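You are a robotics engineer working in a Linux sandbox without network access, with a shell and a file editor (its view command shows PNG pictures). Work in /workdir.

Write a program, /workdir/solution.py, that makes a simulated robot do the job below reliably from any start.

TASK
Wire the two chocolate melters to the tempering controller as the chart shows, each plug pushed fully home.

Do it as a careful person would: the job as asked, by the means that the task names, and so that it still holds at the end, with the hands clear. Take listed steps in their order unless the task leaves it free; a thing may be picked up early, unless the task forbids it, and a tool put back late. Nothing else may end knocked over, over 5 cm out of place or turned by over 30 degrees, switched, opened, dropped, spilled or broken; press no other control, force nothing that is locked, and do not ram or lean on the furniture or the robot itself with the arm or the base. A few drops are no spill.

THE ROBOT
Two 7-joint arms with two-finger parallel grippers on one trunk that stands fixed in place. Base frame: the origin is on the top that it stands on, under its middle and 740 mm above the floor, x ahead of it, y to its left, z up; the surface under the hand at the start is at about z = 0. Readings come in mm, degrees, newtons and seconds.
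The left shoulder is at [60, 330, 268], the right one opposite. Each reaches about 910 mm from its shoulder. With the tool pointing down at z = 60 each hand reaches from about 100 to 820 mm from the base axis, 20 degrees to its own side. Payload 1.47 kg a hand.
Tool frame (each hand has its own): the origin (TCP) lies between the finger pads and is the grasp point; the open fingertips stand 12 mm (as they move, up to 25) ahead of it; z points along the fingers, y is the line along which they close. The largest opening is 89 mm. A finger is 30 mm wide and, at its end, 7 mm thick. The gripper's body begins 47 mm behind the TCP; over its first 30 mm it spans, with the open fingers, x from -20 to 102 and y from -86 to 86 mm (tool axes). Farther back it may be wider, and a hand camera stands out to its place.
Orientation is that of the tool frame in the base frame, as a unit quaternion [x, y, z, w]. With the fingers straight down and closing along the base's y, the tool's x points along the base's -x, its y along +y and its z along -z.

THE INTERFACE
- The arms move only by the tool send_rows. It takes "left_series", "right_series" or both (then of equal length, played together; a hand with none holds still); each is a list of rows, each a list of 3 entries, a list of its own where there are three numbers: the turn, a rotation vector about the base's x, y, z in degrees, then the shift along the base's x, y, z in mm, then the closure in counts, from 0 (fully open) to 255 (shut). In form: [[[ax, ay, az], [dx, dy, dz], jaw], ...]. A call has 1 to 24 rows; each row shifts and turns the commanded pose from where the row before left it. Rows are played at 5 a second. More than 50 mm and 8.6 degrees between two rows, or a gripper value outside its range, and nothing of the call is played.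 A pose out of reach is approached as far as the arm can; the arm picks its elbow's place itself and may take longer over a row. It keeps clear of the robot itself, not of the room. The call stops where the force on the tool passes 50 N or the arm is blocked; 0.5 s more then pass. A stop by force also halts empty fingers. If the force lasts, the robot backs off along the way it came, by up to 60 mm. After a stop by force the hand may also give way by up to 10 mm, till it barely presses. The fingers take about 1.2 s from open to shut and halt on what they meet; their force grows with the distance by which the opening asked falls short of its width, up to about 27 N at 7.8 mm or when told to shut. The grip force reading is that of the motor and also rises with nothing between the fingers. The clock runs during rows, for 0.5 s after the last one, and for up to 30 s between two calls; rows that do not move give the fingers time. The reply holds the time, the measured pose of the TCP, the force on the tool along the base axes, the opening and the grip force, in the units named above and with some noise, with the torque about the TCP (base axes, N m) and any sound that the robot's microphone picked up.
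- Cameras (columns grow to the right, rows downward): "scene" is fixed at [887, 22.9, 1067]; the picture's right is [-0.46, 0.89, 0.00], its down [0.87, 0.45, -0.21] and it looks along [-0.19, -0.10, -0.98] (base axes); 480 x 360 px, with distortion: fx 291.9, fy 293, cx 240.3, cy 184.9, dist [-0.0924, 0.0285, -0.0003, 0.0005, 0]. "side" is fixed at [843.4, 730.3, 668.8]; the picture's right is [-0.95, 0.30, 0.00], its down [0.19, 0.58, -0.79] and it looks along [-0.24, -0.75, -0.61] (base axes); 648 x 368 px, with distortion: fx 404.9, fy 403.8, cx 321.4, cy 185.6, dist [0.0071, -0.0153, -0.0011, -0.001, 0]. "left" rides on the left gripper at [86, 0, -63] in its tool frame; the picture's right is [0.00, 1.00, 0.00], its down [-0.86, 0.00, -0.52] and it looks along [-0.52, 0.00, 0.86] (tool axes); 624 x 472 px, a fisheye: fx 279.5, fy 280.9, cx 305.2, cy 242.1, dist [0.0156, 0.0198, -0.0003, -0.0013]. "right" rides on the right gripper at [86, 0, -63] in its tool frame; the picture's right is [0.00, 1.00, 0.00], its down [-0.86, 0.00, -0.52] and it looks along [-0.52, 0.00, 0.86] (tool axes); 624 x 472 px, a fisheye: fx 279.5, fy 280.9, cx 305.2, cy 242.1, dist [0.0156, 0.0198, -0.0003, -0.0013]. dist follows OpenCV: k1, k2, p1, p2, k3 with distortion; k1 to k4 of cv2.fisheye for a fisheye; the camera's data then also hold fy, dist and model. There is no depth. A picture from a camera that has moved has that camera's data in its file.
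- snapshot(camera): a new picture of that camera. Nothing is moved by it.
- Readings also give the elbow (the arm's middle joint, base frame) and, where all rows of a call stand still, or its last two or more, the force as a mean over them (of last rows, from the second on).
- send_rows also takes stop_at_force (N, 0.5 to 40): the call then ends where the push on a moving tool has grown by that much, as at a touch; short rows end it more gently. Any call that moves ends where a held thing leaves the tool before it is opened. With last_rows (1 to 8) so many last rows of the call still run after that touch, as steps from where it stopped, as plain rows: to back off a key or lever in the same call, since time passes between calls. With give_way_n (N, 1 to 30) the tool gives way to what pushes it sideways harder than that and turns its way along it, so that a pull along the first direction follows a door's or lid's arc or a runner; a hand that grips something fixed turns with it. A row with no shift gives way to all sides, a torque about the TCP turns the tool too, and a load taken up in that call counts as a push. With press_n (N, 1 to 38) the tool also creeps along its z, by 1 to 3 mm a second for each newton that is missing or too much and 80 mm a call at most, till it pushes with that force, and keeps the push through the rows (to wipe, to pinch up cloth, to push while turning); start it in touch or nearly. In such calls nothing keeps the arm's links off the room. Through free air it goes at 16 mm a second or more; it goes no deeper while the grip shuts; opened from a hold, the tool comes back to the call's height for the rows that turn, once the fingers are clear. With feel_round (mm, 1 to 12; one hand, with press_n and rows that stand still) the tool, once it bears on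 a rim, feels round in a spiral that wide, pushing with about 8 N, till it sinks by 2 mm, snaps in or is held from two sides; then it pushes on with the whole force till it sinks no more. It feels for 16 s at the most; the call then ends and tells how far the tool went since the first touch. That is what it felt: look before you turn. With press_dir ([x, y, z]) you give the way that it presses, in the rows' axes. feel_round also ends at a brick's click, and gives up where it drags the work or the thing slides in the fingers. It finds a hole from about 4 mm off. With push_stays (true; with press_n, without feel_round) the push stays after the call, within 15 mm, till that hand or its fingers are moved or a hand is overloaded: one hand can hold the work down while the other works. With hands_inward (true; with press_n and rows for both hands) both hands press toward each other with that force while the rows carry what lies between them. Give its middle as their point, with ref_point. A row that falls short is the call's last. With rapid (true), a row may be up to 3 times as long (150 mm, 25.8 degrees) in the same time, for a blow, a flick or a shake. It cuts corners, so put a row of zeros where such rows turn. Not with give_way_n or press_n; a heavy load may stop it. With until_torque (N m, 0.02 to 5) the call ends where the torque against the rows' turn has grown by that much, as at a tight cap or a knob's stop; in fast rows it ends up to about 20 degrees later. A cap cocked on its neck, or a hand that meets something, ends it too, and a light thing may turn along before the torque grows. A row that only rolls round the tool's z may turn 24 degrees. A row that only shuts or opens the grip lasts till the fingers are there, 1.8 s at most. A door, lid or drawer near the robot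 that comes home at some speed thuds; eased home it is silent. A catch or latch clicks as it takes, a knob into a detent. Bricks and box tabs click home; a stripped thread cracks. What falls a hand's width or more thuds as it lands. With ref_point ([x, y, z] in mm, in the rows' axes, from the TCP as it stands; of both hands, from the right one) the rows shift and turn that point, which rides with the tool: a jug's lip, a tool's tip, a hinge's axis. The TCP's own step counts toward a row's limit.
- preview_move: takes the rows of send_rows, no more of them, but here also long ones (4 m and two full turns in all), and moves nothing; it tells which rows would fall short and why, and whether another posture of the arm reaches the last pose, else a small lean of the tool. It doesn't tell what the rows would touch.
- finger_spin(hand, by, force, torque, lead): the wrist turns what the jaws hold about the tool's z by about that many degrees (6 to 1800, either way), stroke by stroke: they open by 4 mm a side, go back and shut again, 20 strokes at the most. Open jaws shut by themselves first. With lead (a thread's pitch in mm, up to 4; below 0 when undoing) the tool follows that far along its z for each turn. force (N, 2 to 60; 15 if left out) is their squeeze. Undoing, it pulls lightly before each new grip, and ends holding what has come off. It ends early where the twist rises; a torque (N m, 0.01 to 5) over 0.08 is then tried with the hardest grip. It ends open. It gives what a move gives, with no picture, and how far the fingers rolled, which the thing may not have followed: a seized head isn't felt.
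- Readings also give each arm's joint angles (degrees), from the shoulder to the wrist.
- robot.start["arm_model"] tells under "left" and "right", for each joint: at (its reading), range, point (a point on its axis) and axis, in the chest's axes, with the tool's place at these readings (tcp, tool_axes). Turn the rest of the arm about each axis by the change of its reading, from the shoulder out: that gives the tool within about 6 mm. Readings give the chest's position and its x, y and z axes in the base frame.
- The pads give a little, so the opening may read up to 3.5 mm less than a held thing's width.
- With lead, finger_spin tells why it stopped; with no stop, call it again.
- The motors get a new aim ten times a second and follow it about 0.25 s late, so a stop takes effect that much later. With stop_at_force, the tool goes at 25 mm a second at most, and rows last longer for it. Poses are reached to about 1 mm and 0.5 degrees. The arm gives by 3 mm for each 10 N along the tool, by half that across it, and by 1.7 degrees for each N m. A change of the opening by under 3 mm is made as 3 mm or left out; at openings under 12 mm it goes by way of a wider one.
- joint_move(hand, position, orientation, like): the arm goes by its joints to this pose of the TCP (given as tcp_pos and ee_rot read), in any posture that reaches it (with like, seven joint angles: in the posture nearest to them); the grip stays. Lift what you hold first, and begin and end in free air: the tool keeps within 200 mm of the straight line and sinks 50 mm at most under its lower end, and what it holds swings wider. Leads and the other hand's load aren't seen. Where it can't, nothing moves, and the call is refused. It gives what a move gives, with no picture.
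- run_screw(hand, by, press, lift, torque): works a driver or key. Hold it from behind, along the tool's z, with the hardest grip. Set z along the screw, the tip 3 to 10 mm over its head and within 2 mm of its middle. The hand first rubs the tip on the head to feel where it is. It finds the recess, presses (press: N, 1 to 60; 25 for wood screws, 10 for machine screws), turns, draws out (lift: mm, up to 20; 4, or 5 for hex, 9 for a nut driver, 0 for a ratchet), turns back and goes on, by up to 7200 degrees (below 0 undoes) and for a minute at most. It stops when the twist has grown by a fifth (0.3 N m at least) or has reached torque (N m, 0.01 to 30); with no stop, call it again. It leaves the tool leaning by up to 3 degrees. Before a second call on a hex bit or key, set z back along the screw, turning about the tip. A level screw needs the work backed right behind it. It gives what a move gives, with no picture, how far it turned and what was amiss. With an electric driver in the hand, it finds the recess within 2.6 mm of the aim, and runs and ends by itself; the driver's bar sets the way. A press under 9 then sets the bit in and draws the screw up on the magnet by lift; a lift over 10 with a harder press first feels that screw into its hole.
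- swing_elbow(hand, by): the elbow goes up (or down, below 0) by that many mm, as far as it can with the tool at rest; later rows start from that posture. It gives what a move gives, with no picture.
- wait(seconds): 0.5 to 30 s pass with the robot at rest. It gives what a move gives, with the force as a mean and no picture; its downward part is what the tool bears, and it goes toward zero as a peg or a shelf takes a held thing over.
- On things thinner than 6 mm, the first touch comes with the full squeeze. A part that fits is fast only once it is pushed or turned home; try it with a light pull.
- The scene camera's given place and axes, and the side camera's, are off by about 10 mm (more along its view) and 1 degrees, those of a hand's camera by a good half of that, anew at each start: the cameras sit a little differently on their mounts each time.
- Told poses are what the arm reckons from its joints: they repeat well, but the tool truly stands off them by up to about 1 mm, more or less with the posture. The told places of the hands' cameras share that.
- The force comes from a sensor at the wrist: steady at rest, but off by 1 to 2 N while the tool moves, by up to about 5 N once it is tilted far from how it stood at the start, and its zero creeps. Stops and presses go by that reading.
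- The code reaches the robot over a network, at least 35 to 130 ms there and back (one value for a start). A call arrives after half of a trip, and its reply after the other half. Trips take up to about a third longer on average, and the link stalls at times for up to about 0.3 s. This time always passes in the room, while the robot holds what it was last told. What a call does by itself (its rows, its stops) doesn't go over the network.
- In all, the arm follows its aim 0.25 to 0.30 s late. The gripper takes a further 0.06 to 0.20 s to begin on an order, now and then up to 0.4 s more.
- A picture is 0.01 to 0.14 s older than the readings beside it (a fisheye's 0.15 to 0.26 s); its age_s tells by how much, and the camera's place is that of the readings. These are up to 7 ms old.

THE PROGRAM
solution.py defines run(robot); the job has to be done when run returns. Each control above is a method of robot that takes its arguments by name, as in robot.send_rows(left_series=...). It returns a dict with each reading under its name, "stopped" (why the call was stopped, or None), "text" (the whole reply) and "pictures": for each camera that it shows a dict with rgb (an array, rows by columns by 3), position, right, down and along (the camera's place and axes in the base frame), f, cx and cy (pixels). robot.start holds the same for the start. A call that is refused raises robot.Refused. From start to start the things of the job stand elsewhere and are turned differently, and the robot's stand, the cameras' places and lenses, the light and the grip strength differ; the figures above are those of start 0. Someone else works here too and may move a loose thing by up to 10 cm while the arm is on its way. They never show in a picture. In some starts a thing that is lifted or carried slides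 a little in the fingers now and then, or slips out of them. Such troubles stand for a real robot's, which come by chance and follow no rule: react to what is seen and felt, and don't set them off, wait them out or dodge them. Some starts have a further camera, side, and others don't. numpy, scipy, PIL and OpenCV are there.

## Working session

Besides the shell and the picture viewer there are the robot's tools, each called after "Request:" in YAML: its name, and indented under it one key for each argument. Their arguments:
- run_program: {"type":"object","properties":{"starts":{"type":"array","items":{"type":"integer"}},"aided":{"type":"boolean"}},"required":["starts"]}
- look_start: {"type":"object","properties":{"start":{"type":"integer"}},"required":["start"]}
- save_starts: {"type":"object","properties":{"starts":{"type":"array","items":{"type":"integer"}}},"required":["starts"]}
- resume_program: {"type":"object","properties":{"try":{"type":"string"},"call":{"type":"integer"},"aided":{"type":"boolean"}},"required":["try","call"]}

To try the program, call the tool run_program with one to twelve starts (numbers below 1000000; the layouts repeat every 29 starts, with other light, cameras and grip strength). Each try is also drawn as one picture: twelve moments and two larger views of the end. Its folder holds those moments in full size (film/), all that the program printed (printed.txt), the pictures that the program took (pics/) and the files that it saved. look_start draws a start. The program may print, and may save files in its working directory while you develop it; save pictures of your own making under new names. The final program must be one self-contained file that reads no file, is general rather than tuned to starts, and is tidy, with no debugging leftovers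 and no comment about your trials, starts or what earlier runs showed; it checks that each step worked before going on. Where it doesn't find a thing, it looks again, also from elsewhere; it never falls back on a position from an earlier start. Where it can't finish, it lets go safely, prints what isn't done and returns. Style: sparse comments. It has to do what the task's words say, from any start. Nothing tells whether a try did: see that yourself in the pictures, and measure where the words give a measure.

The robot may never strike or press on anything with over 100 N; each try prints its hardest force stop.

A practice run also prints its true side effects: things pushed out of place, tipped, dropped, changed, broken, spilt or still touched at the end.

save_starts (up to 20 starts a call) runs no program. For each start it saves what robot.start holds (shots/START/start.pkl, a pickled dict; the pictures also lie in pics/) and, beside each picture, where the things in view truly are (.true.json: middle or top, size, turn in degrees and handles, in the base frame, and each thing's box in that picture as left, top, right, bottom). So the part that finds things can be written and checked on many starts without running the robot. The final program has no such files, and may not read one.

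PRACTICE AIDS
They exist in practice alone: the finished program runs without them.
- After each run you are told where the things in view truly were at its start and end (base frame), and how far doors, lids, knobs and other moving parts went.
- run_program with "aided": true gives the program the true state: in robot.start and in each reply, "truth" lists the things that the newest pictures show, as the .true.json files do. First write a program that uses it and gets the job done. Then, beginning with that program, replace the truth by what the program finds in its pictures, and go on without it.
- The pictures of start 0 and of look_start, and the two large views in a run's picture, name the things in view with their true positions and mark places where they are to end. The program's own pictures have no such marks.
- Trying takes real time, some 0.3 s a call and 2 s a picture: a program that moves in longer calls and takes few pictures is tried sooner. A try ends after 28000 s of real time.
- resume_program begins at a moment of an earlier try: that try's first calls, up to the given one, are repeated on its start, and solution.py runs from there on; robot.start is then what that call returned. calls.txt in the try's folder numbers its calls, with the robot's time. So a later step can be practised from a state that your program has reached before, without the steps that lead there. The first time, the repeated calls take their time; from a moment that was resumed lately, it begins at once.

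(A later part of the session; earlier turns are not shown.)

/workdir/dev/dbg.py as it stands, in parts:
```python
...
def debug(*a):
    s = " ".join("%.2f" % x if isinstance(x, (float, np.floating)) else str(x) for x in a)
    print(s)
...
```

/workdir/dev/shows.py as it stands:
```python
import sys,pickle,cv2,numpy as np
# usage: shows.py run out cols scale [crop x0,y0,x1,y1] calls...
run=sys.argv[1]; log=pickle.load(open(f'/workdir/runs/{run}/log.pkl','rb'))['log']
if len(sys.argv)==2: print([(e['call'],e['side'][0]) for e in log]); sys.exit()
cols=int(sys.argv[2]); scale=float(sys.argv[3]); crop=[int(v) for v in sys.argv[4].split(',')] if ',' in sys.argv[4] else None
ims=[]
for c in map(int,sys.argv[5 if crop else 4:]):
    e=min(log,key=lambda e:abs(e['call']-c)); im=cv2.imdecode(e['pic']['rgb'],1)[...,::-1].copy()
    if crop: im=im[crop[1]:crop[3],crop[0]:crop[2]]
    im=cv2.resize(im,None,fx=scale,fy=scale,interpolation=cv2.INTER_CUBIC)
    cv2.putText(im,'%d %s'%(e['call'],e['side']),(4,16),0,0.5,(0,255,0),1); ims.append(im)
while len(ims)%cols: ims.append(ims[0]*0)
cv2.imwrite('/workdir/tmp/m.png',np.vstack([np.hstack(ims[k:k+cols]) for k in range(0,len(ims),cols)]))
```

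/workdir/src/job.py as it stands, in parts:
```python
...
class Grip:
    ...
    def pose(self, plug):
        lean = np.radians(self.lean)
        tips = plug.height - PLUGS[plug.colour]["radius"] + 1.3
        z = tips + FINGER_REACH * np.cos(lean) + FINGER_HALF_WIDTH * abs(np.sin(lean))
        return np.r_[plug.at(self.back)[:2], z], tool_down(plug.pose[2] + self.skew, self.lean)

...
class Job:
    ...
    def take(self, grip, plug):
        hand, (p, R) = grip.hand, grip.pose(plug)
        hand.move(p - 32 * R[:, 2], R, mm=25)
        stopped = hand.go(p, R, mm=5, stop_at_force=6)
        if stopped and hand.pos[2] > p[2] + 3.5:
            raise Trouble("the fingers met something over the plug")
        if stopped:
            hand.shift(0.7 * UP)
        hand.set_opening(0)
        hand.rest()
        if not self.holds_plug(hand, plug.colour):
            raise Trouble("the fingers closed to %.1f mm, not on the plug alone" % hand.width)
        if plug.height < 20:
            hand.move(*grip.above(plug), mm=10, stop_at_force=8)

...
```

```bash
cd /workdir; cat > dev/brief.sh <<'EOF'
grep -v -E "^   way|  sorted|^calibrated|^ \[|^chart|  clutter 0|  hold |^survey" /workdir/runs/$1/debug.txt | sed -e 's/the commanded pose.*//' -e 's/(the readings.*//' -e 's/  */ /g' | cut -c1-${2:-190}
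EOF
bash dev/brief.sh 015_start34 | head -120
```

```text
 d0 [ 503. -416. -27.] | c0 [ 576. -284. -29.] | w0 [ 576. -101. 30.] | c1 [ 654. -230. 32.] | d1 [595. -16. 11.] | c2 [577. 132. 20.] | w1 [649. 360. -34.] | c3 [567. 235. -20.]
== ('dark melter', 1) 77.90
 grip right 14 -8 0 [595.3 -15.7 10.7] [ 569.6 -193.7 9. ]
 hover [596.1 -16.9 13.3] q0.67 moved [ 0.9 -1.2 2.6] err [-1. 0. -0. -1.]
 d0 [ 503. -417. -26.] | c0 [ 575. -285. -28.] | w0 [ 576. -103. 32.] | c1 [ 654. -230. 31.] | d1 [ 568. -201. 38.] | c2 [570. 149. -22.] | w1 [653. 362. -56.] | c3 [589. 213. -65.]
== ('dark melter', 1) 129.50
 grip right 23 10 0 [ 568.3 -200.7 37.8] None
 hover [ 569.3 -200.2 39.1] q0.76 moved [1. 0.5 1.3] err [-2. -0. -0. -2.]
 touch 12.88 14.00
 felt 5.77 [ 5.8 -0.4 1.6]
 pushed True 11.35 -1.95 [11.1 2.5 1.5]
 d0 [ 503. -417. -27.] | c0 [ 575. -285. -28.] | w0 [ 576. -102. 30.] | c1 [ 654. -230. 32.] | c2 [573. 155. -32.] | w1 [654. 362. -59.] | c3 [590. 210. -74.]
== ('controller', 2) 225.50
 grip left 23 3 0 [572.8 154.7 -32.2] None
 hover [573. 154.5 -32.6] q0.76 moved [ 0.2 -0.2 -0.4] err [-0. -0. -0. 1.]
 clutter 35
 grip left 4 18 0 [573. 154.5 -32.6] [582.3 48.1 4.7]
 hover [573.3 154.3 -32.2] q0.79 moved [ 0.4 -0.2 0.4] err [-0. 0. -0. 0.]
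 d0 [ 503. -416. -27.] | c0 [ 576. -285. -29.] | w0 [ 576. -102. 31.] | c1 [ 654. -230. 32.] | c2 [589. 50. -3.] | w1 [658. 354. -75.] | c3 [593. 115. -60.]
== ('controller', 2) 279.40
 grip right 14 -8 0 [588.5 49.9 -3.1] [ 580.1 -168.8 -65.3]
 hover [589.1 49.7 -2.2] q0.80 moved [ 0.5 -0.2 0.9] err [-1. -0. -0. -1.]
 clutter 2
 d0 [ 503. -417. -27.] | c0 [ 576. -285. -29.] | w0 [ 576. -102. 30.] | c1 [ 655. -233. 33.] | c2 [ 566. -170. -32.] | w1 [663. 159. -87.] | c3 [ 598. -38. -106.] BADerr [ 1. -1. 2. 11.]
== ('controller', 2) 340.40
 grip right 23 3 0 [ 565.9 -170.1 -32.2] None
 hover [ 566.2 -170.4 -32.2] q0.86 moved [ 0.4 -0.3 0. ] err [-1. 1. -0. 0.]
 touch 12.92 14.00
 felt 5.85 [ 5.8 -0.4 1.3]
 pushed True 15.70 -0.07 [15.6 1.9 2.1]
 !! send_rows right 429.4 stopped in row 1 (right hand): the force on the tool passed its limit at 50 N 
 d0 [ 502. -416. -28.] | c0 [ 575. -284. -30.] | w0 [ 576. -101. 30.] | c1 [ 656. -233. 34.] | w1 [662. 158. -73.] | c3 [595. -13. 43.]
== ('white melter', 1) 456.40
 grip left 23 3 0 [662.5 157.8 -73.3] None
 hover [662. 157.3 -73.3] q0.77 moved [-0.5 -0.5 0. ] err [ 1. 0. -0. 0.]
 touch 12.66 14.00
 felt 5.59 [5.6 0.3 2.1]
 pushed True 15.26 -0.93 [15.2 1.3 1.8]
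 d0 [ 503. -417. -27.] | c0 [ 576. -285. -29.] | w0 [ 576. -102. 31.] | c1 [ 655. -233. 33.] | c3 [613. -8. 110.]
== ('controller', 3) 547.50
 grip right 14 3 0 [613.2 -7.6 110.2] [569.9 -45.3 4.7]
 hover [613. -7.9 110.6] q0.64 moved [-0.2 -0.3 0.4] err [ 0. -1. -0. -2.]
 clutter 3
 d0 [ 503. -416. -27.] | c0 [ 576. -284. -28.] | w0 [ 576. -101. 30.] | c1 [ 655. -233. 33.] | c3 [572. -52. 34.]
== ('controller', 3) 596.10
 grip right 23 3 0 [572. -52.3 34.4] None
 hover [573.2 -51.5 30.4] q0.76 moved [ 1.2 0.9 -3.9] err [-2. -1. 1. 1.]
 touch 14.20 14.00
 felt 7.71 [7.7 0.5 2.2]
 pushed True 13.20 -2.74 [13.1 1.7 1.9]
 !! send_rows right 676.9 stopped in row 1 (right hand): the force on the tool passed its limit at 50 N 
 box moved controller [448.9 -37.2 4.7] [447.5 -38.2 5.5]
 d0 [ 503. -416. -27.] | c0 [ 576. -285. -28.] | w0 [ 576. -102. 31.] | c1 [ 656. -233. 34.]
== ('white melter', 0) 694.90
 grip left 14 -30 220 [ 575.9 -102.1 30.9] [651.7 159.7 4.6]
 hover [ 574.9 -101.4 30.9] q0.86 moved [-1. 0.7 0. ] err [-0. -1. 0. 0.]
 clutter 3
white melter, socket 1: the left hand did not get to [666. 161. 109.]: stopped in row 11 (left hand): the force on the tool changed by as much as was asked; 
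 box moved controller [447.5 -38.2 5.5] [467. -25.1 9.6]
 box moved dark melter [ 431.4 -280.4 9. ] [ 433.7 -275.2 11.7]
 d0 [ 503. -417. -27.] | c0 [ 576. -285. -29.] | w0 [607. 28. 9.] | c1 [ 660. -210. 44.]
== ('white melter', 0) 758.40
 grip left 14 -8 -20 [606.7 28. 9.4] [629.8 182. 4.6]
 hover [606.6 28.2 10.7] q0.74 moved [-0.2 0.2 1.3] err [-1. 0. 0. 0.]
 clutter 25
 grip left 26 -8 -20 [606.6 28.2 10.7] [629.8 182. 4.6]
 hover [606.4 28.3 9.8] q0.51 moved [-0.2 0.2 -0.9] err [-1. 0. 0. 1.]
 clutter 4
white melter, socket 1: the left hand did not get to [656. 184. 101.]: stopped in row 4 (left hand): the force on the tool changed by as much as was asked; 
 d0 [ 502. -416. -28.] | c0 [ 576. -285. -28.] | w0 [666. 137. -42.] BADerr [ 55. 41. -0. -22.] | c1 [ 659. -208. 38.] | c2 [695. 38. 30.] BADerr [ -6. -23. 39. -3.] | w1 [621. 305. 42.] BAD
== ('controller', 3) 868.50
 grip left 29 10 0 [665.1 254.6 42.8] None
 hover [674.5 253.6 74.8] q0.00 moved [ 9.5 -1. 32. ] err [-19. 18. 51. -32.]
controller, socket 4: the yellow plug is not where it was
 d0 [ 502. -416. -27.] | c0 [ 576. -285. -28.] | w0 [754. 127. -66.] BADerr [-25. 57. 0. 3.] | c1 [ 659. -208. 39.] | c2 [695. 37. 30.] BADerr [ -7. -23. 39. -3.] | w1 [624. 307. 41.] BADerr
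== ('white melter', 1) 955.60
 grip left 23 3 0 [623.5 306.7 40.8] None
 !! send_rows left 976.2 stopped in row 1 (left hand): the force on the tool passed its limit at 58 N 
white melter, socket 2: the left hand did not get to [644. 324. 107.]: stopped in row 1 (left hand): the force on the tool passed its limit at 58 N 
 d0 [ 502. -416. -28.] | c0 [ 576. -285. -29.] | w0 [804. 153. 125.] BADerr [-38. 21. -0. -6.] | c1 [ 664. -211. 39.] | c2 [695. 37. 30.] BADerr [ -7. -23. 39. -3.] | w1 [639. 299. 58.] BADe
== ('white melter', 1) 1044.70
 grip left 23 3 0 [638.9 298.6 57.8] None
 !! send_rows left 1069.4 stopped in row 1 (left hand): the arm was blocked (hand on something outside); 
white melter, socket 2: the left hand did not get to [653. 322. 107.]: stopped in row 1 (left hand): the arm was blocked (hand on something outside); 
 box moved white melter [437.2 206.6 4.6] [431.2 277.2 28.3]
 d0 [ 503. -417. -27.] | c0 [ 576. -285. -28.] | w0 [658. -34. -62.] BADerr [ 97. -184. 0. -29.] | c1 [ 763. -244. 90.] | c2 [695. 37. 30.] BADerr [ -7. -23. 39. -3.] | w1 [653. 282. 69.] BA
== ('white melter', 0) 1126.30
 grip left 14 -30 0 [658.3 -34. -62.1] [593.6 292.1 28.3]
 !! joint_move left 1144.0 stopped (left hand): the force on the tool passed its limit at 50 N 
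white melter, socket 1: the left arm was stopped: stopped (left hand): the force on the tool passed its limit at 50 N 
 d0 [ 503. -416. -28.] | c0 [ 576. -285. -29.] | w0 None | c1 None | c2 [722. -2. 24.] BADerr [ -9. -15. 39. -6.] | w1 [ 728. 308. -106.] BADerr [-7. -7. 45. -7.] | c3 [654. 282. 68.] BADerr
== ('controller', 0) 1201.60
 grip right 23 3 0 [ 576.2 -284.8 -28.7] None
 hover [ 576. -285.3 -27.8] q0.88 moved [-0.2 -0.5 0.9] err [-2. 1. 0. -1.]
controller, socket 1: the right hand did not get to [611. -80. 110.]: stopped in row 8 (right hand): the force on the tool changed by as much as was asked; 
 d0 [ 502. -416. -15.] | c0 [ 575. -286. -23.] | w0 [ 732. -130. 102.] BADerr [ 32. -115. 0. -14.] | c1 [ 762. -244. 89.] | c2 [722. -2. 23.] BADerr [ -9. -15. 39. -5.] | w1 [ 728. 308. -107
== ('controller', 1) 1310.60
 grip right 23 -8 0 [ 761.9 -244.3 89.1] None
 hover [ 761.2 -244.5 89.1] q0.88 moved [-0.7 -0.2 0. ] err [-0. -1. 0. -1.]
controller, socket 2: the right hand did not get to [602. -29. 111.]: stopped in row 6 (right hand): the force on the tool changed by as much as was asked; 
 d0 [ 503. -416. -14.] | c0 [ 575. -286. -24.] | w0 None | c1 None | c2 [722. -2. 21.] BADerr [-10. -16. 39. -3.] | w1 [ 730. 305. -110.] BADerr [-7. -6. 45. -4.] | c3 [713. 301. 58.] BADerr
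== ('controller', 0) 1419.20
 grip right 23 3 0 [ 575.3 -285.9 -23.6] None
 hover [ 575.3 -286.1 -23.6] q0.86 moved [ 0. -0.2 0. ] err [-2. 1. 0. -0.]
controller, socket 1: the right hand did not get to [611. -80. 110.]: stopped in row 8 (right hand): the force on the tool changed by as much as was asked; 
 d0 [ 504. -415. -12.] | c0 [ 575. -286. -20.] | w0 [ 732. -132. 102.] BADerr [ 38. -120. 0. 2.] | c1 [ 771. -251. 104.] | c2 [722. -2. 22.] BADerr [ -9. -15. 39. -4.] | w1 [ 730. 305. -108.
== ('controller', 1) 1518.10
 grip right 14 3 20 [ 770.9 -250.9 103.8] [593.6 -54.5 9.6]
 hover [ 769.9 -250.9 103. ] q0.92 moved [-1. 0. -0.8] err [ 0. -1. 0. 1.]
controller, socket 2: the fingers met something over the plug
 d0 [ 504. -415. -12.] | c0 [ 575. -287. -20.] | w0 None | c1 [ 771. -251. 104.] | c2 [722. -2. 21.] BADerr [ -9. -15. 39. -3.] | w1 [ 730. 305. -109.] BADerr [-7. -5. 45. -5.] | c3 [713. 30
== ('controller', 0) 1597.80
 grip right 23 3 0 [ 574.8 -286.6 -20.2] None
 hover [ 574.6 -286.6 -20.2] q0.87 moved [-0.2 0. 0. ] err [-2. 1. 0. -1.]
controller, socket 1: the right hand did not get to [611. -80. 110.]: stopped in row 8 (right hand): the force on the tool changed by as much as was asked; 
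 d0 [ 506. -414. -11.] | c0 [ 575. -287. -18.] | w0 [ 752. -147. -76.] BADerr [ 12. -77. 0. -0.] | c1 [ 770. -251. 103.] | c2 [722. -2. 21.] BADerr [-10. -15. 39. -3.] | w1 [713. 300. 59.] B
== ('controller', 1) 1705.10
 grip right 4 3 0 [ 770.5 -251.1 103.3] [613.4 -51.2 9.6]
 hover [ 770. -250.5 103.8] q0.96 moved [-0.5 0.5 0.4] err [ 0. -2. 0. 0.]
controller, socket 2: the right hand did not get to [ 769. -245. 59.]: out of reach
```

View /workdir/runs/015_start34/film.png

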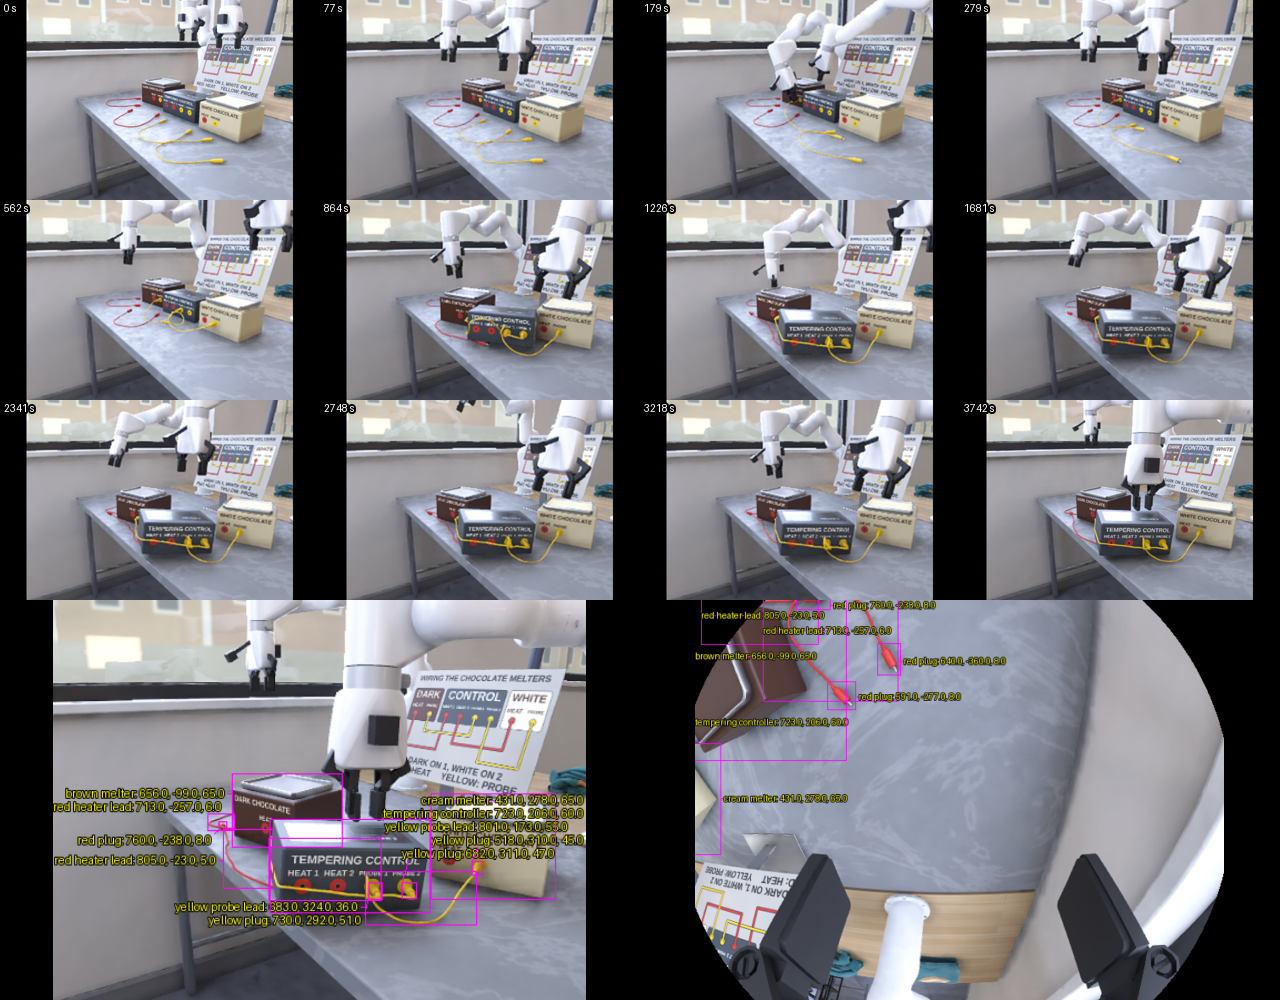

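```bash
cd /workdir && sed -i 's/  hold |/  hold |  touch|  felt|  hover|/' dev/brief.sh; for n in 30 35 40; do echo "##### $n"; bash dev/brief.sh 015_start$n 170 | awk '/^ [dcw][0-9] /{last=$0; next} /^==/{if(!f){print last; f=1}} {print}' | head -62; done
```

```text
##### 30
 d0 [ 529. -432. -12.] | c0 [ 567. -286. -14.] | w0 [609. -36. -11.] | c1 [ 578. -183. -9.] | d1 [528. -84. -26.] | c2 [599. 48. -27.] | w1 [665. 331. 22.] | c3 [720. 194
== ('white melter', 0) 84.70
 grip right 23 3 0 [609.5 -35.9 -11.2] None
 pushed True 12.15 2.46 [12.1 2.7 3.6]
== ('controller', 1) 192.50
 grip right 23 3 0 [ 598.5 -176.9 55.3] None
 pushed True 19.30 0.17 [19.3 0.3 3.8]
== ('dark melter', 1) 312.00
 grip right 23 10 0 [526.3 -84.2 -25.3] None
 pushed True 13.60 -1.68 [13.6 1.1 1.6]
== ('controller', 2) 412.10
 grip right 23 3 0 [597.7 46.6 -17.6] None
 pushed True 18.89 -0.90 [18.9 0.7 1.2]
 no look: joint_move was refused: it found no way there; nothing moved
== ('controller', 0) 532.20
controller, socket 1: the red plug cannot be reached
== ('controller', 0) 568.50
controller, socket 1: the red plug cannot be reached
== ('controller', 0) 603.10
controller, socket 1: the red plug cannot be reached
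== ('controller', 3) 636.90
 grip left 14 -8 0 [719.6 193.9 23.6] [572.4 77.2 -0.5]
controller, socket 4: the yellow plug is not where it was
== ('controller', 3) 658.10
 grip left 14 3 0 [720.2 193.7 23.6] [552.2 53.4 -0.5]
controller, socket 4: the yellow plug is not where it was
== ('controller', 3) 679.10
 grip left 14 3 0 [720.3 193.7 24. ] [552.2 53.4 -0.5]
controller, socket 4: the yellow plug is not where it was
== ('white melter', 1) 699.20
 grip left 23 3 0 [664.6 330.8 22.7] None
white melter, socket 2: the yellow plug is not where it was
== ('white melter', 1) 717.80
 grip left 23 3 0 [664.5 330.6 22.7] None
white melter, socket 2: the yellow plug is not where it was
== ('white melter', 1) 736.20
 grip left 23 3 0 [664.3 330.6 22.4] None
white melter, socket 2: the yellow plug is not where it was
== ('dark melter', 0) 753.70
 grip right 23 10 0 [ 529.4 -431.9 -12.9] None
 pushed True 10.01 -0.19 [10. 3.5 2.5]
== ('controller', 0) 845.60
controller, socket 1: the red plug cannot be reached
== ('controller', 0) 880.40
controller, socket 1: the red plug cannot be reached
== ('controller', 0) 914.20
controller, socket 1: the red plug cannot be reached
== ('controller', 3) 948.00
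 grip left 14 -8 0 [719.7 193.7 23.6] [572.4 77.2 -0.5]
controller, socket 4: the yellow plug is not where it was
== ('controller', 3) 969.80
 grip left 14 3 0 [720.2 193.9 23.6] [552.2 53.4 -0.5]
controller, socket 4: the yellow plug is not where it was
== ('controller', 3) 991.00
 grip left 14 3 0 [720.1 193.9 23.6] [552.2 53.4 -0.5]
controller, socket 4: the yellow plug is not where it was
== ('white melter', 1) 1012.20
 grip left 23 3 0 [664.6 330.8 22.7] None
white melter, socket 2: the yellow plug is not where it was
== ('white melter', 1) 1031.00
 grip left 23 3 0 [664.4 330.6 22.2] None
white melter, socket 2: the yellow plug is not where it was
##### 35
 d0 [ 500. -439. -24.] | c0 [ 561. -302. -24.] | w0 [636. -54. -1.] | c1 [ 635. -204. 0.] | d1 [541. -44. -8.] | c2 [561. 104. -8.] | w1 [540. 387. 11.] | c3 [565. 240. 1
== ('controller', 3) 76.00
 grip left 23 3 0 [565.4 240. 10.7] None
 !! send_rows right 124.3 stopped in row 4 (right hand): the force on the tool passed its limit at 55 N 
 pushed True 9.00 0.17 [ 9. 0. -0.3]
== ('white melter', 1) 162.80
 grip left 23 10 0 [543. 393.1 -48. ] None
 clutter 2
 pushed True 9.03 0.37 [ 8.9 -1.6 1.1]
== ('controller', 0) 253.20
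 grip right 14 -30 180 [ 561.5 -302.3 -23.6] [616.4 -0.4 35.2]
== ('dark melter', 0) 387.30
 grip right 23 3 0 [ 643.9 -239.7 41.6] None
 clutter 98
 grip right 4 3 0 [ 644. -240.1 41.6] [ 592.7 -292.5 -2.5]
 clutter 1
== ('dark melter', 0) 441.40
 grip right 23 3 0 [ 592.8 -296.7 16.7] None
 pushed True 9.00 0.53 [ 9. -0.1 0.8]
== ('controller', 0) 521.60
 grip left 23 3 0 [624.5 10.3 -42. ] None
controller, socket 1: the right hand did not get to [ 391. -115. 128.]: out of reach
== ('controller', 0) 592.40
 grip left 14 3 0 [626. 10.7 -44.2] [556.4 -0.7 0.2]
== ('white melter', 0) 637.50
 grip left 14 -8 0 [635.2 -53.2 -1.3] [576.6 157.8 -7.3]
 clutter 33
== ('dark melter', 1) 687.90
 grip right 23 3 0 [541. -44.1 -6.9] None
 pushed True 17.12 -1.66 [17.1 -0.9 -0.1]
 !! send_rows right 770.2 stopped in row 4 (left hand): the force on the tool passed its limit at 50 N 
== ('controller', 2) 787.70
 grip left 23 3 0 [586.7 133.7 -34.7] None
 clutter 54
controller, socket 3: the fingers closed to 14.8 mm, not on the plug alone
== ('controller', 2) 834.00
 grip left 23 3 0 [585.1 131.5 -34.7] None
 clutter 39
controller, socket 3: the fingers closed to 17.6 mm, not on the plug alone
== ('controller', 2) 885.70
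 grip left 23 3 0 [583.3 129.2 -35.6] None
 clutter 40
controller, socket 3: the fingers closed to 3.5 mm, not on the plug alone
== ('white melter', 0) 931.90
 grip left 23 10 0 [555.9 141. -35.6] None
 clutter 13
 grip left 14 3 0 [555.7 140.8 -30.9] [567.4 86.4 -7.3]
 clutter 2
== ('white melter', 0) 986.30
 grip left 23 10 0 [568. 88.5 -6.9] None
 clutter 18
 grip left 14 3 0 [567.2 87.8 -4.7] [616.2 152.7 -7.3]
 clutter 3
== ('controller', 1) 1046.60
 grip right 23 3 0 [ 632.6 -187.4 60.4] None
 clutter 2
 pushed True 11.20 -0.56 [11.2 1.2 4.5]
== ('controller', 0) 1156.60
 grip left 14 3 0 [650.3 58.6 -33.1] [576.4 -0.6 0.2]
 clutter 2
== ('controller', 0) 1197.70
 grip left 23 3 0 [576.6 -4.9 8.2] None
##### 40
 d0 [ 649. -362. -35.] | c0 [ 736. -239. -34.] | w0 [621. -39. -26.] | c1 [ 554. -173. -26.] | d1 [597. 67. 12.] | c2 [566. 214. 10.] | w1 [577. 307. 38.] | c3 [669. 189.
== ('white melter', 0) 86.30
 grip right 23 3 0 [620.9 -38.6 -26.2] None
 pushed True 12.84 1.65 [12.8 1.3 3.4]
== ('controller', 1) 192.50
 grip right 23 10 0 [ 569. -154.4 48.4] None
 pushed True 14.79 2.37 [14.7 1.7 1.9]
== ('dark melter', 1) 281.70
 grip right 14 3 0 [597.7 66.8 12.4] [ 570. -195.4 -0. ]
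== ('dark melter', 1) 331.10
 grip right 23 10 0 [ 568.4 -198. 17.1] None
 pushed True 11.20 1.04 [11.2 0.6 2.9]
== ('controller', 2) 416.90
 grip left 23 3 0 [599. 196.7 -66. ] None
 pushed True 20.42 -2.26 [20.4 1.1 2.3]
== ('controller', 0) 519.60
 grip right 23 3 0 [ 736. -238.9 -35.7] None
 pushed True 0.87 2.40 [ 0.9 -0.3 -1.6]
== ('dark melter', 0) 605.00
 grip right 23 3 0 [ 645.1 -369.9 51.8] None
 pushed True 13.40 1.46 [13.4 -0.1 0.4]
== ('controller', 3) 693.50
 grip right 23 3 0 [618.9 7.3 49.3] None
 clutter 57
 grip right 14 3 0 [618.5 6.7 44.2] [576. 82.4 4.8]
 clutter 1
controller, socket 4: the right hand did not get to [590. 84. 97.]: stopped in row 7 (right hand): the force on the tool changed by as much as was asked; 
 box moved controller [445.1 -31.1 4.8] [458.5 -14.2 13.9]
 box moved dark melter [ 419.9 -259.3 -0. ] [ 425.1 -248.1 8.5]
 box moved controller [458.5 -14.2 13.9] [456.9 -16.6 15.4]
== ('dark melter', 1) 756.00
dark melter, socket 2: the yellow plug cannot be reached
== ('controller', 3) 779.00
 grip right 23 3 0 [554.7 63.4 -3.4] None
controller, socket 4: the yellow plug is not where it was
== ('controller', 3) 812.60
 grip right 23 3 0 [554.9 63.3 -2.5] None
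controller, socket 4: the yellow plug is not where it was
== ('white melter', 1) 850.20
 grip left 23 3 0 [572.6 319.8 -36. ] None
 pushed True 16.34 -1.95 [16.3 1.4 1.7]
== ('controller', 3) 942.50
 grip right 23 3 0 [555.5 32. 8.2] None
controller, socket 4: the yellow plug is not where it was
== ('controller', 3) 963.60
 grip right 23 3 0 [555.3 32.2 7.3] None
controller, socket 4: the yellow plug is not where it was
== ('controller', 3) 988.20
 grip right 23 3 0 [555.4 32.2 8.2] None
controller, socket 4: the yellow plug is not where it was
== ('dark melter', 1) 1009.70
dark melter, socket 2: the yellow plug cannot be reached
== ('dark melter', 1) 1020.20
dark melter, socket 2: the yellow plug cannot be reached
== ('dark melter', 1) 1029.30
dark melter, socket 2: the yellow plug cannot be reached
== ('controller', 3) 1040.70
 grip right 23 3 0 [555.3 32.8 6.4] None
controller, socket 4: the yellow plug is not where it was
== ('controller', 3) 1060.40
 grip right 23 3 0 [555.7 32.8 6.4] None
controller, socket 4: the yellow plug is not where it was
```

```bash
cd /workdir && grep -E "hover" runs/015_start30/debug.txt | sed -n 5,8p; grep -n "survey call" runs/015_start30/debug.txt | sed -n 5,10p; python3 dev/shows.py 015_start30 | cut -c1-700; for n in 38 36 37 39; do echo "##### $n"; bash dev/brief.sh 015_start$n 150 | grep -v -E "^ [dcw][0-9] | pushed True" | head -$([ $n = 38 ] && echo 42 || echo 40) | tr '\n' ';' | sed 's/;==/\n==/g'; echo; done
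```

```text
  hover [721.  192.7  24.9] q0.24 moved [ 1.4 -1.2  1.3] err [-1.  1. -0. -3.]
  hover [721.1 193.1  24.4] q0.24 moved [ 0.9 -0.5  0.9] err [-1.  1. -0. -2.]
  hover [721.4 193.2  24.9] q0.26 moved [ 1.2 -0.5  0.9] err [-1.  1. -0. -3.]
  hover [666.5 331.   24. ] q0.26 moved [1.9 0.2 1.3] err [-2.  0. -0. -2.]
115:survey call 306 views 5 home 4 entered 4 real 1503 cpu 76
123:survey call 312 views 2 home 4 entered 4 real 1584 cpu 111
131:survey call 318 views 2 home 4 entered 4 real 1664 cpu 142
139:survey call 324 views 2 home 4 entered 4 real 1738 cpu 172
151:survey call 340 views 2 home 4 entered 4 real 1773 cpu 176
163:survey call 355 views 2 home 4 entered 4 real 1811 cpu 181
[(8, 'l'), (14, 'r'), (18, 'l'), (21, 'r'), (27, 'l'), (30, 'l'), (34, 'l'), (37, 'l'), (42, 'r'), (45, 'r'), (49, 'r'), (52, 'r'), (57, 'l'), (60, 'r'), (63, 'r'), (67, 'l'), (74, 'r'), (113, 'l'), (116, 'r'), (119, 'r'), (122, 'l'), (130, 'r'), (173, 'l'), (176, 'r'), (179, 'r'), (182, 'l'), (189, 'r'), (231, 'l'), (234, 'r'), (237, 'r'), (240, 'l'), (248, 'r'), (294, 'r'), (297, 'r'), (300, 'l'), (303, 'l'), (306, 'r'), (309, 'l'), (312, 'r'), (315, 'l'), (318, 'r'), (321, 'l'), (324, 'r'), (332, 'l'), (337, 'l'), (340, 'r'), (346, 'l'), (352, 'l'), (355, 'r'), (361, 'l'), (367, 'l'), (370, 'r'), (376, 'l'), (381, 'l'), (384, 'r'), (390, 'l'), (395, 'l'), (398, 'r'), (404, 'l'), (409, 'l'
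##### 38
== ('controller', 0) 74.20; grip right 23 3 0 [ 574.3 -134.7 8.2] None
== ('dark melter', 0) 164.00; grip right 23 10 0 [ 599. -285.1 50.6] None
== ('controller', 3) 253.10; grip left 23 3 0 [614.6 192.9 -11.6] None
== ('white melter', 1) 335.40; grip left 23 10 0 [645.4 342.1 -20.1] None
== ('dark melter', 1) 417.80; grip right 14 -8 0 [617.3 97.5 -4.2] [ 589.6 -136.1 4.7]; clutter 27
== ('white melter', 0) 469.40; grip right 23 10 0 [547.1 62.6 19.3] None; pushed False 30.25 -5.33 [30.3 3.1 -0.7]
== ('controller', 1) 593.00; grip right 23 3 0 [610.4 -76.4 68.2] None
== ('dark melter', 1) 704.50; grip right 23 10 0 [ 589. -138.6 51.1] None; clutter 16; grip right 14 3 0 [ 588.3 -138.4 49.3] [585.7 -88.3 4.7]; clutter 4; box moved white melter [416.6 316.4 -0.8] [417.1 313. -2.5]
== ('dark melter', 0) 793.60; grip right 14 -8 0 [618. 31. 172.8] [ 589.9 -140.1 4.7];dark melter, socket 1: the red plug is not where it was; box moved controller [433.8 79.1 3.4] [485.2 76.4 5.7]; box moved dark melter [ 441.4 -164.2 4.7] [ 581.6 -144.4 42. ]
== ('controller', 1) 879.10;controller, socket 2: the red plug cannot be reached; box moved dark melter [ 581.6 -144.4 42. ] [ 582.8 -144.9 43.9]
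== ('controller', 1) 934.40; grip right 23 3 0 [610.1 33.4 50.9] None;controller, socket 2: the red plug is not where it was
== ('dark melter', 0) 996.00;dark melter, socket 1: the red plug cannot be reached; box moved dark melter [ 582.8 -144.9 43.9] [ 580.6 -145.9 42.4]; box moved dark melter [ 580.6 -145.9 42.4] [ 583.8 -146. 45. ]
== ('controller', 0) 1042.00;controller, socket 1: the red plug cannot be reached
== ('controller', 0) 1089.80;controller, socket 1: the red plug cannot be reached
== ('controller', 1) 1137.90;
##### 36
== ('controller', 3) 75.10; grip left 23 3 0 [595.7 253.2 -30. ] None; clutter 1; box moved controller [441.2 -14.4 2.5] [439.6 -15.3 3.6]
== ('white melter', 1) 183.80; grip left 23 10 0 [681.7 382.6 -66.9] None; clutter 3
== ('controller', 0) 280.30; grip right 23 10 0 [ 546.5 -302.4 25.2] None
== ('dark melter', 0) 400.00; grip right 23 10 0 [ 622.5 -408.5 65.1] None
== ('white melter', 0) 493.80; grip left 14 -18 0 [653.3 -58.4 -22.7] [585.3 180.3 -11.5]
== ('dark melter', 1) 549.50; grip left 14 -8 0 [622. 0.7 18.4] [562. -66.6 3.9]
== ('dark melter', 1) 589.50; grip right 23 3 0 [558.8 -67.5 12.4] None; !! send_rows right 663.4 stopped in row 1 (right hand): the force on the tool passed its limit at 50 N 
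== ('controller', 2) 678.10; grip left 23 -8 0 [581.9 116.2 -53.1] None; clutter 3; pushed False 24.94 -9.26 [24.6 6.2 7.3]; box moved controller [439.6 -15.3 3.6] [432.4 -12.8 6.2]
== ('white melter', 0) 790.20; grip left 23 10 0 [577.8 182. -39.8] None; !! send_rows left 814.7 stopped in row 7 (left hand): the held thing left the tool; ;white melter, socket 1: the left hand did not get to [607. 158. 107.]: stopped in row 7 (left hand): the held thing left the tool; 
== ('white melter', 0) 825.40; grip left 23 10 0 [563.5 148.8 -16.7] None; box moved white melter [441.6 225.9 -11.5] [439.7 226.1 -12. ]
== ('controller', 1) 928.90; grip right 23 3 0 [ 637.7 -174.1 56.9] None; box moved controller [432.4 -12.8 6.2] [431.2 -14.8 5.7]; ;END home 8 tries 11 calls 587 t 1028.4 real 3343;
##### 37
== ('controller', 3) 76.20; grip left 14 3 0 [640.7 198.3 6.4] [620.6 -21. -0.2]
== ('controller', 3) 127.00; grip right 23 3 0 [620.1 -24.3 3.5] None; !! joint_move left 221.4 stopped (right hand): the force on the tool passed its limit at 50 N ; no look: the left arm was stopped: stopped (right hand): the force on the tool passed its limit at 50 N ; box moved controller [480.4 -74.5 -0.2] [479. -74.5 0.2]
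== ('white melter', 1) 248.80; grip left 23 3 0 [633.9 349.1 -63.8] None
== ('controller', 0) 345.00; grip right 23 10 0 [ 634.2 -230.3 -0.4] None
== ('dark melter', 0) 442.90; grip right 23 10 0 [ 632.3 -384.7 30. ] None
== ('dark melter', 1) 539.80; grip right 14 -8 0 [ 714.4 -103.2 34.2] [ 626.8 -225.6 5.1]
== ('dark melter', 1) 580.00; grip right 23 10 0 [ 621.3 -228.8 11.6] None
== ('controller', 2) 662.90; grip left 23 3 0 [654.3 73.2 -35.1] None
== ('white melter', 0) 760.30; grip left 14 -8 0 [688.9 -6.7 -10.2] [641. 84.4 -2.8]; clutter 5; grip left 4 -8 0 [688.4 -6.9 -10.7] [641. 84.4 -2.8]
== ('white melter', 0) 810.60; grip left 23 3 0 [636.3 85.1 -5.6] None
== ('controller', 1) 898.60; grip right 23 3 0 [ 664.7 -165.9 36.4] None; clutter 15; ;END home 8 tries 11 calls 551 t 994.4 real 3058;
##### 39
== ('dark melter', 1) 75.60; grip right 14 -8 0 [653.7 74.7 23.1] [ 573. -120.3 1.3]
== ('dark melter', 1) 121.50; grip right 23 10 0 [ 569.8 -126.3 21.4] None
== ('controller', 2) 219.70; grip left 23 3 0 [601.7 218.9 -66.9] None
== ('white melter', 0) 325.70; grip right 14 3 0 [602. -26.5 -2.2] [558.8 22.4 -10.5]
== ('white melter', 0) 374.60; grip right 29 3 0 [559.4 21.1 -9.5] None; clutter 8; grip right 23 10 0 [559.8 20.4 -9.5] None; box moved white melter [453.5 277.8 -10.5] [452. 277. -11.4]
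== ('controller', 1) 485.90; grip right 23 3 0 [ 589.1 -156.3 61.6] None; clutter 1; !! send_rows left 534.2 stopped in row 4 (left hand): the force on the tool passed its limit at 52 N ; box moved controller [439.6 18.9 6.6] [437.9 18.8 5.9]
== ('controller', 0) 579.60; grip right 23 3 0 [ 632.6 -238.2 10.7] None; no look: joint_move was refused: it found no way there; nothing moved
== ('dark melter', 0) 698.60; grip right 23 10 0 [ 666.2 -358.1 72.4] None
== ('controller', 3) 794.90; grip left 14 3 0 [642.5 265.3 8.6] [574.1 63. 5.9]
== ('controller', 3) 843.90; grip right 23 3 0 [573.1 62.3 12.8] None; clutter 1;controller, socket 4: the right hand did not get to [600. 69. 107.]: stopped in row 8 (right hand): the force on the tool changed by as much as was as
== ('controller', 3) 879.80; grip right 23 3 0 [575.9 62.9 22.7] None; clutter 20; grip right 4 -8 140 [576.2 63. 22.2] [596.5 41.2 -64.1]; clutter 3; box moved controller [437.9 18.8 5.9] [442. 18.1 3.9]
== ('white melter', 1) 936.00; grip left 23 10 0 [634.8 374.9 -80.2] None; clutter 1
== ('controller', 3) 1024.00; grip right 23 3 0 [588.1 12.3 -21.1] None;
```

```bash
cd /workdir && t(){ awk -v a=$2 -v b=$3 '{t=substr($4,2)+0} t>=a && t<=b' runs/015_start$1/trace.txt | sed -e 's/q\[[^]]*\]//' -e 's/the commanded pose.*//' -e 's/(the readings.*//' -e 's/send_rows/sr/' -e 's/{}  \[\]//' -e 's/stop_at_force/saf/' -e 's/the force on the tool //'| cut -c1-170; echo; }; t 34 405 431; t 35 118 127; t 35 757 772; t 37 208 223; t 39 528 537;  t 36 735 770
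```

```text
222 sr right t409 [545.8, -10.0, 66.1] F[0.7, 0.3, 0.5] w12.3  {'press_n': 6, 'feel_round': 7} stopped in row 3 (right hand): it sank and bears again, or is held from two
223 sr right t410 [545.8, -10.0, 66.1] F[0.3, 0.5, 0.3] w12.3  
224 sr right t411 [545.7, -10.1, 66.3] F[2.7, 2.0, -0.9] w12.3  
225 sr right t412 [545.6, -10.1, 66.3] F[3.8, 2.0, -1.6] w12.3  
226 sr right t414 [545.6, -10.2, 66.4] F[6.0, 3.0, -1.0] w12.3  
227 sr right t415 [545.5, -10.2, 66.5] F[7.2, 3.0, -1.6] w12.3  
228 sr right t416 [545.4, -10.3, 66.5] F[8.9, 3.8, -0.8] w12.3  
229 sr right t417 [545.4, -10.3, 66.6] F[10.1, 3.7, -1.4] w12.3  
230 sr right t419 [545.2, -10.5, 66.5] F[12.2, 4.5, -0.8] w12.3  
231 sr right t420 [545.2, -10.6, 66.5] F[13.5, 4.6, -1.2] w12.3  
232 sr right t421 [545.1, -10.7, 66.6] F[15.8, 5.7, -0.5] w12.3  
233 sr right t422 [545.0, -10.7, 66.7] F[18.1, 5.3, -0.9] w12.3  
234 sr right t424 [544.9, -10.7, 66.7] F[18.8, 4.4, 0.4] w12.3  
235 sr right t425 [544.8, -10.8, 66.8] F[20.9, 5.7, -0.6] w12.3  
236 sr right t426 [544.7, -10.8, 66.8] F[22.3, 5.5, -1.1] w12.3  
237 sr right t427 [539.9, -10.5, 66.2] F[15.6, 1.9, 2.1] w12.1  {}  ['heard: snap']
238 sr right t428 [540.0, -10.5, 66.0] F[11.9, 0.8, 3.2] w12.1  
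239 sr right t429 [536.2, -10.3, 63.5] F[-0.1, 0.3, 1.3] w29.7  {} stopped in row 1 (right hand): passed its limit at 50 N 
240 sr right t431 [544.0, -9.3, 108.5] F[-0.1, 0.4, 0.4] w29.7  

73 joint_move right t118 [391.0, -23.7, 184.7] F[0.1, -0.3, 0.0] w0.0  
74 sr right t120 [391.5, -24.4, 133.1] F[-0.1, -0.3, -0.2] w0.0  
75 sr right t121 [391.3, -24.4, 133.1] F[-0.2, -0.3, -0.2] w0.0  
76 sr right t123 [392.7, -24.5, 126.7] F[-0.1, -0.4, 0.3] w0.0  {'saf': 4} stopped in row 8 (right hand): changed by as much as was asked; 
77 sr right t124 [396.5, -23.1, 127.1] F[-1.6, -1.6, 3.3] w0.0  {'press_n': 25} stopped in row 4 (right hand): passed its limit at 55 N 
78 sr left t125 [551.8, 59.2, 66.0] F[0.1, 0.3, -0.4] w12.5  
79 sr left t126 [551.8, 59.2, 66.0] F[0.2, 0.3, -0.5] w12.5  

393 sr right t758 [553.2, -188.9, 66.5] F[11.1, -0.2, -1.3] w12.5  
394 sr right t759 [553.0, -189.2, 66.6] F[12.4, -0.4, -1.9] w12.5  
395 sr right t760 [552.8, -189.3, 66.7] F[14.6, 0.3, -1.5] w12.5  
396 sr right t762 [552.8, -189.3, 66.7] F[16.8, 0.2, -2.8] w12.5  
397 sr right t763 [552.5, -189.3, 66.7] F[17.5, -0.3, -1.6] w12.5  
398 sr right t764 [550.6, -189.0, 66.6] F[16.9, 0.2, -1.5] w12.5  
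399 sr right t765 [550.5, -189.0, 66.6] F[18.0, -0.5, -2.0] w12.5  
400 sr right t766 [548.5, -189.1, 66.3] F[17.1, -0.9, -0.1] w12.5  {}  ['heard: snap']
401 sr right t768 [548.6, -189.1, 66.2] F[13.2, -0.2, 1.5] w12.5  
402 sr right t769 [544.4, -188.6, 64.1] F[7.1, -1.7, 3.1] w30.0  
403 sr right t770 [543.8, -188.6, 73.6] F[-0.2, -0.4, 0.5] w30.0  {} stopped in row 4 (left hand): passed its limit at 50 N 
404 sr left t771 [383.0, -165.6, 200.0] F[0.3, 0.4, 0.4] w0.0  

128 sr right t208 [578.1, -5.0, 69.1] F[31.9, 1.6, 0.9] w12.2  
129 sr right t209 [566.1, -2.5, 64.6] F[17.6, -0.3, 2.1] w12.2  {}  ['heard: snap']
130 sr right t210 [566.0, -2.5, 64.6] F[14.8, -0.2, 2.1] w12.2  
131 sr right t212 [564.5, -2.2, 64.6] F[12.3, -1.4, 4.1] w29.9  
132 sr right t213 [563.7, 1.6, 105.1] F[0.7, 0.1, 0.1] w29.9  
133 sr left t214 [435.6, 16.5, 179.1] F[-0.4, -0.5, 0.1] w0.0  
134 sr right t216 [564.0, 1.1, 191.3] F[0.3, -0.3, -0.1] w29.9  
135 sr left t218 [435.4, 16.2, 178.8] F[-0.3, -0.4, 0.1] w88.6  
136 sr right t220 [563.6, 1.4, 190.5] F[0.1, -0.2, -0.2] w87.8  
137 joint_move left t221 [519.1, 93.2, 214.7] F[-0.3, -1.0, 0.3] w88.6  {} stopped (right hand): passed its limit at 50 N 

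297 joint_move left t528 [392.5, 29.1, 186.6] F[-0.6, -0.3, 0.1] w0.0  
298 sr left t530 [393.2, 29.4, 135.4] F[0.1, 0.3, 0.5] w0.0  
299 sr left t531 [393.3, 29.5, 135.6] F[0.0, 0.1, 0.3] w0.0  
300 sr left t533 [392.5, 29.0, 127.3] F[-0.3, 0.1, 0.9] w0.0  {'saf': 4} stopped in row 9 (left hand): changed by as much as was asked; 
301 sr left t534 [396.2, 27.6, 127.8] F[-2.3, 1.4, 4.3] w0.0  {'press_n': 25} stopped in row 4 (left hand): passed its limit at 52 N 
302 sr right t535 [553.6, 0.1, 63.6] F[0.7, -0.7, 0.1] w14.9  
303 sr right t536 [553.8, 0.1, 63.8] F[0.6, -0.8, 0.1] w14.9  

411 sr left t745 [535.8, 17.4, 63.5] F[7.5, -4.4, 3.8] w12.5  {'press_n': 6, 'feel_round': 7}  []
412 sr left t746 [535.8, 17.5, 63.5] F[7.4, -4.4, 4.1] w12.5  
413 sr left t747 [535.8, 17.5, 63.5] F[7.8, -3.6, 3.9] w12.5  
414 sr left t748 [535.7, 17.5, 63.6] F[9.9, -3.2, 3.5] w12.5  
415 sr left t749 [535.6, 17.7, 63.7] F[11.9, -2.9, 3.9] w12.5  
416 sr left t750 [535.4, 17.7, 63.7] F[13.9, -3.8, 3.1] w12.5  
417 sr left t751 [534.8, 17.7, 63.8] F[15.4, -3.5, 2.2] w12.5  
418 sr left t752 [534.4, 17.8, 63.8] F[17.1, -3.2, 1.5] w12.5  
419 sr left t754 [534.3, 18.0, 63.8] F[17.5, -3.3, 1.0] w12.5  
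420 sr left t755 [533.9, 18.0, 63.8] F[19.1, -2.7, 0.5] w12.5  
421 sr left t756 [533.7, 17.7, 64.0] F[20.4, -2.0, 1.4] w12.5  
422 sr left t757 [533.3, 17.7, 64.1] F[22.4, -2.8, 0.5] w12.5  
423 sr left t758 [533.2, 17.7, 63.9] F[23.2, -1.8, 0.5] w12.5  
424 sr left t760 [533.0, 17.7, 63.9] F[24.3, -1.2, 1.4] w12.5  
425 sr left t761 [531.8, 17.9, 64.0] F[24.7, -1.1, 1.3] w12.5  
426 sr left t762 [530.8, 18.3, 63.8] F[25.3, -0.6, 1.9] w12.5  
427 sr left t763 [530.2, 18.5, 63.9] F[27.3, -0.1, 1.6] w12.5  
428 sr left t764 [527.9, 19.1, 63.9] F[24.0, 1.0, 3.1] w12.5  
429 sr left t765 [527.9, 19.1, 63.9] F[25.4, 1.1, 2.7] w12.5  
430 sr left t766 [527.8, 19.1, 63.9] F[27.8, 1.2, 1.9] w12.5  
431 sr left t768 [527.8, 19.2, 63.9] F[29.4, 0.7, 2.6] w12.5  
432 sr left t769 [524.2, 20.6, 63.8] F[26.2, 3.3, 5.6] w12.5  
433 sr left t770 [523.3, 21.3, 63.7] F[26.2, 3.8, 4.7] w12.5  
```

```bash
cd /workdir && rm -f tmp/m.png; python3 dev/shows.py 015_start30 2 1.0 306 309 332 376
```

```text
(no output)
```

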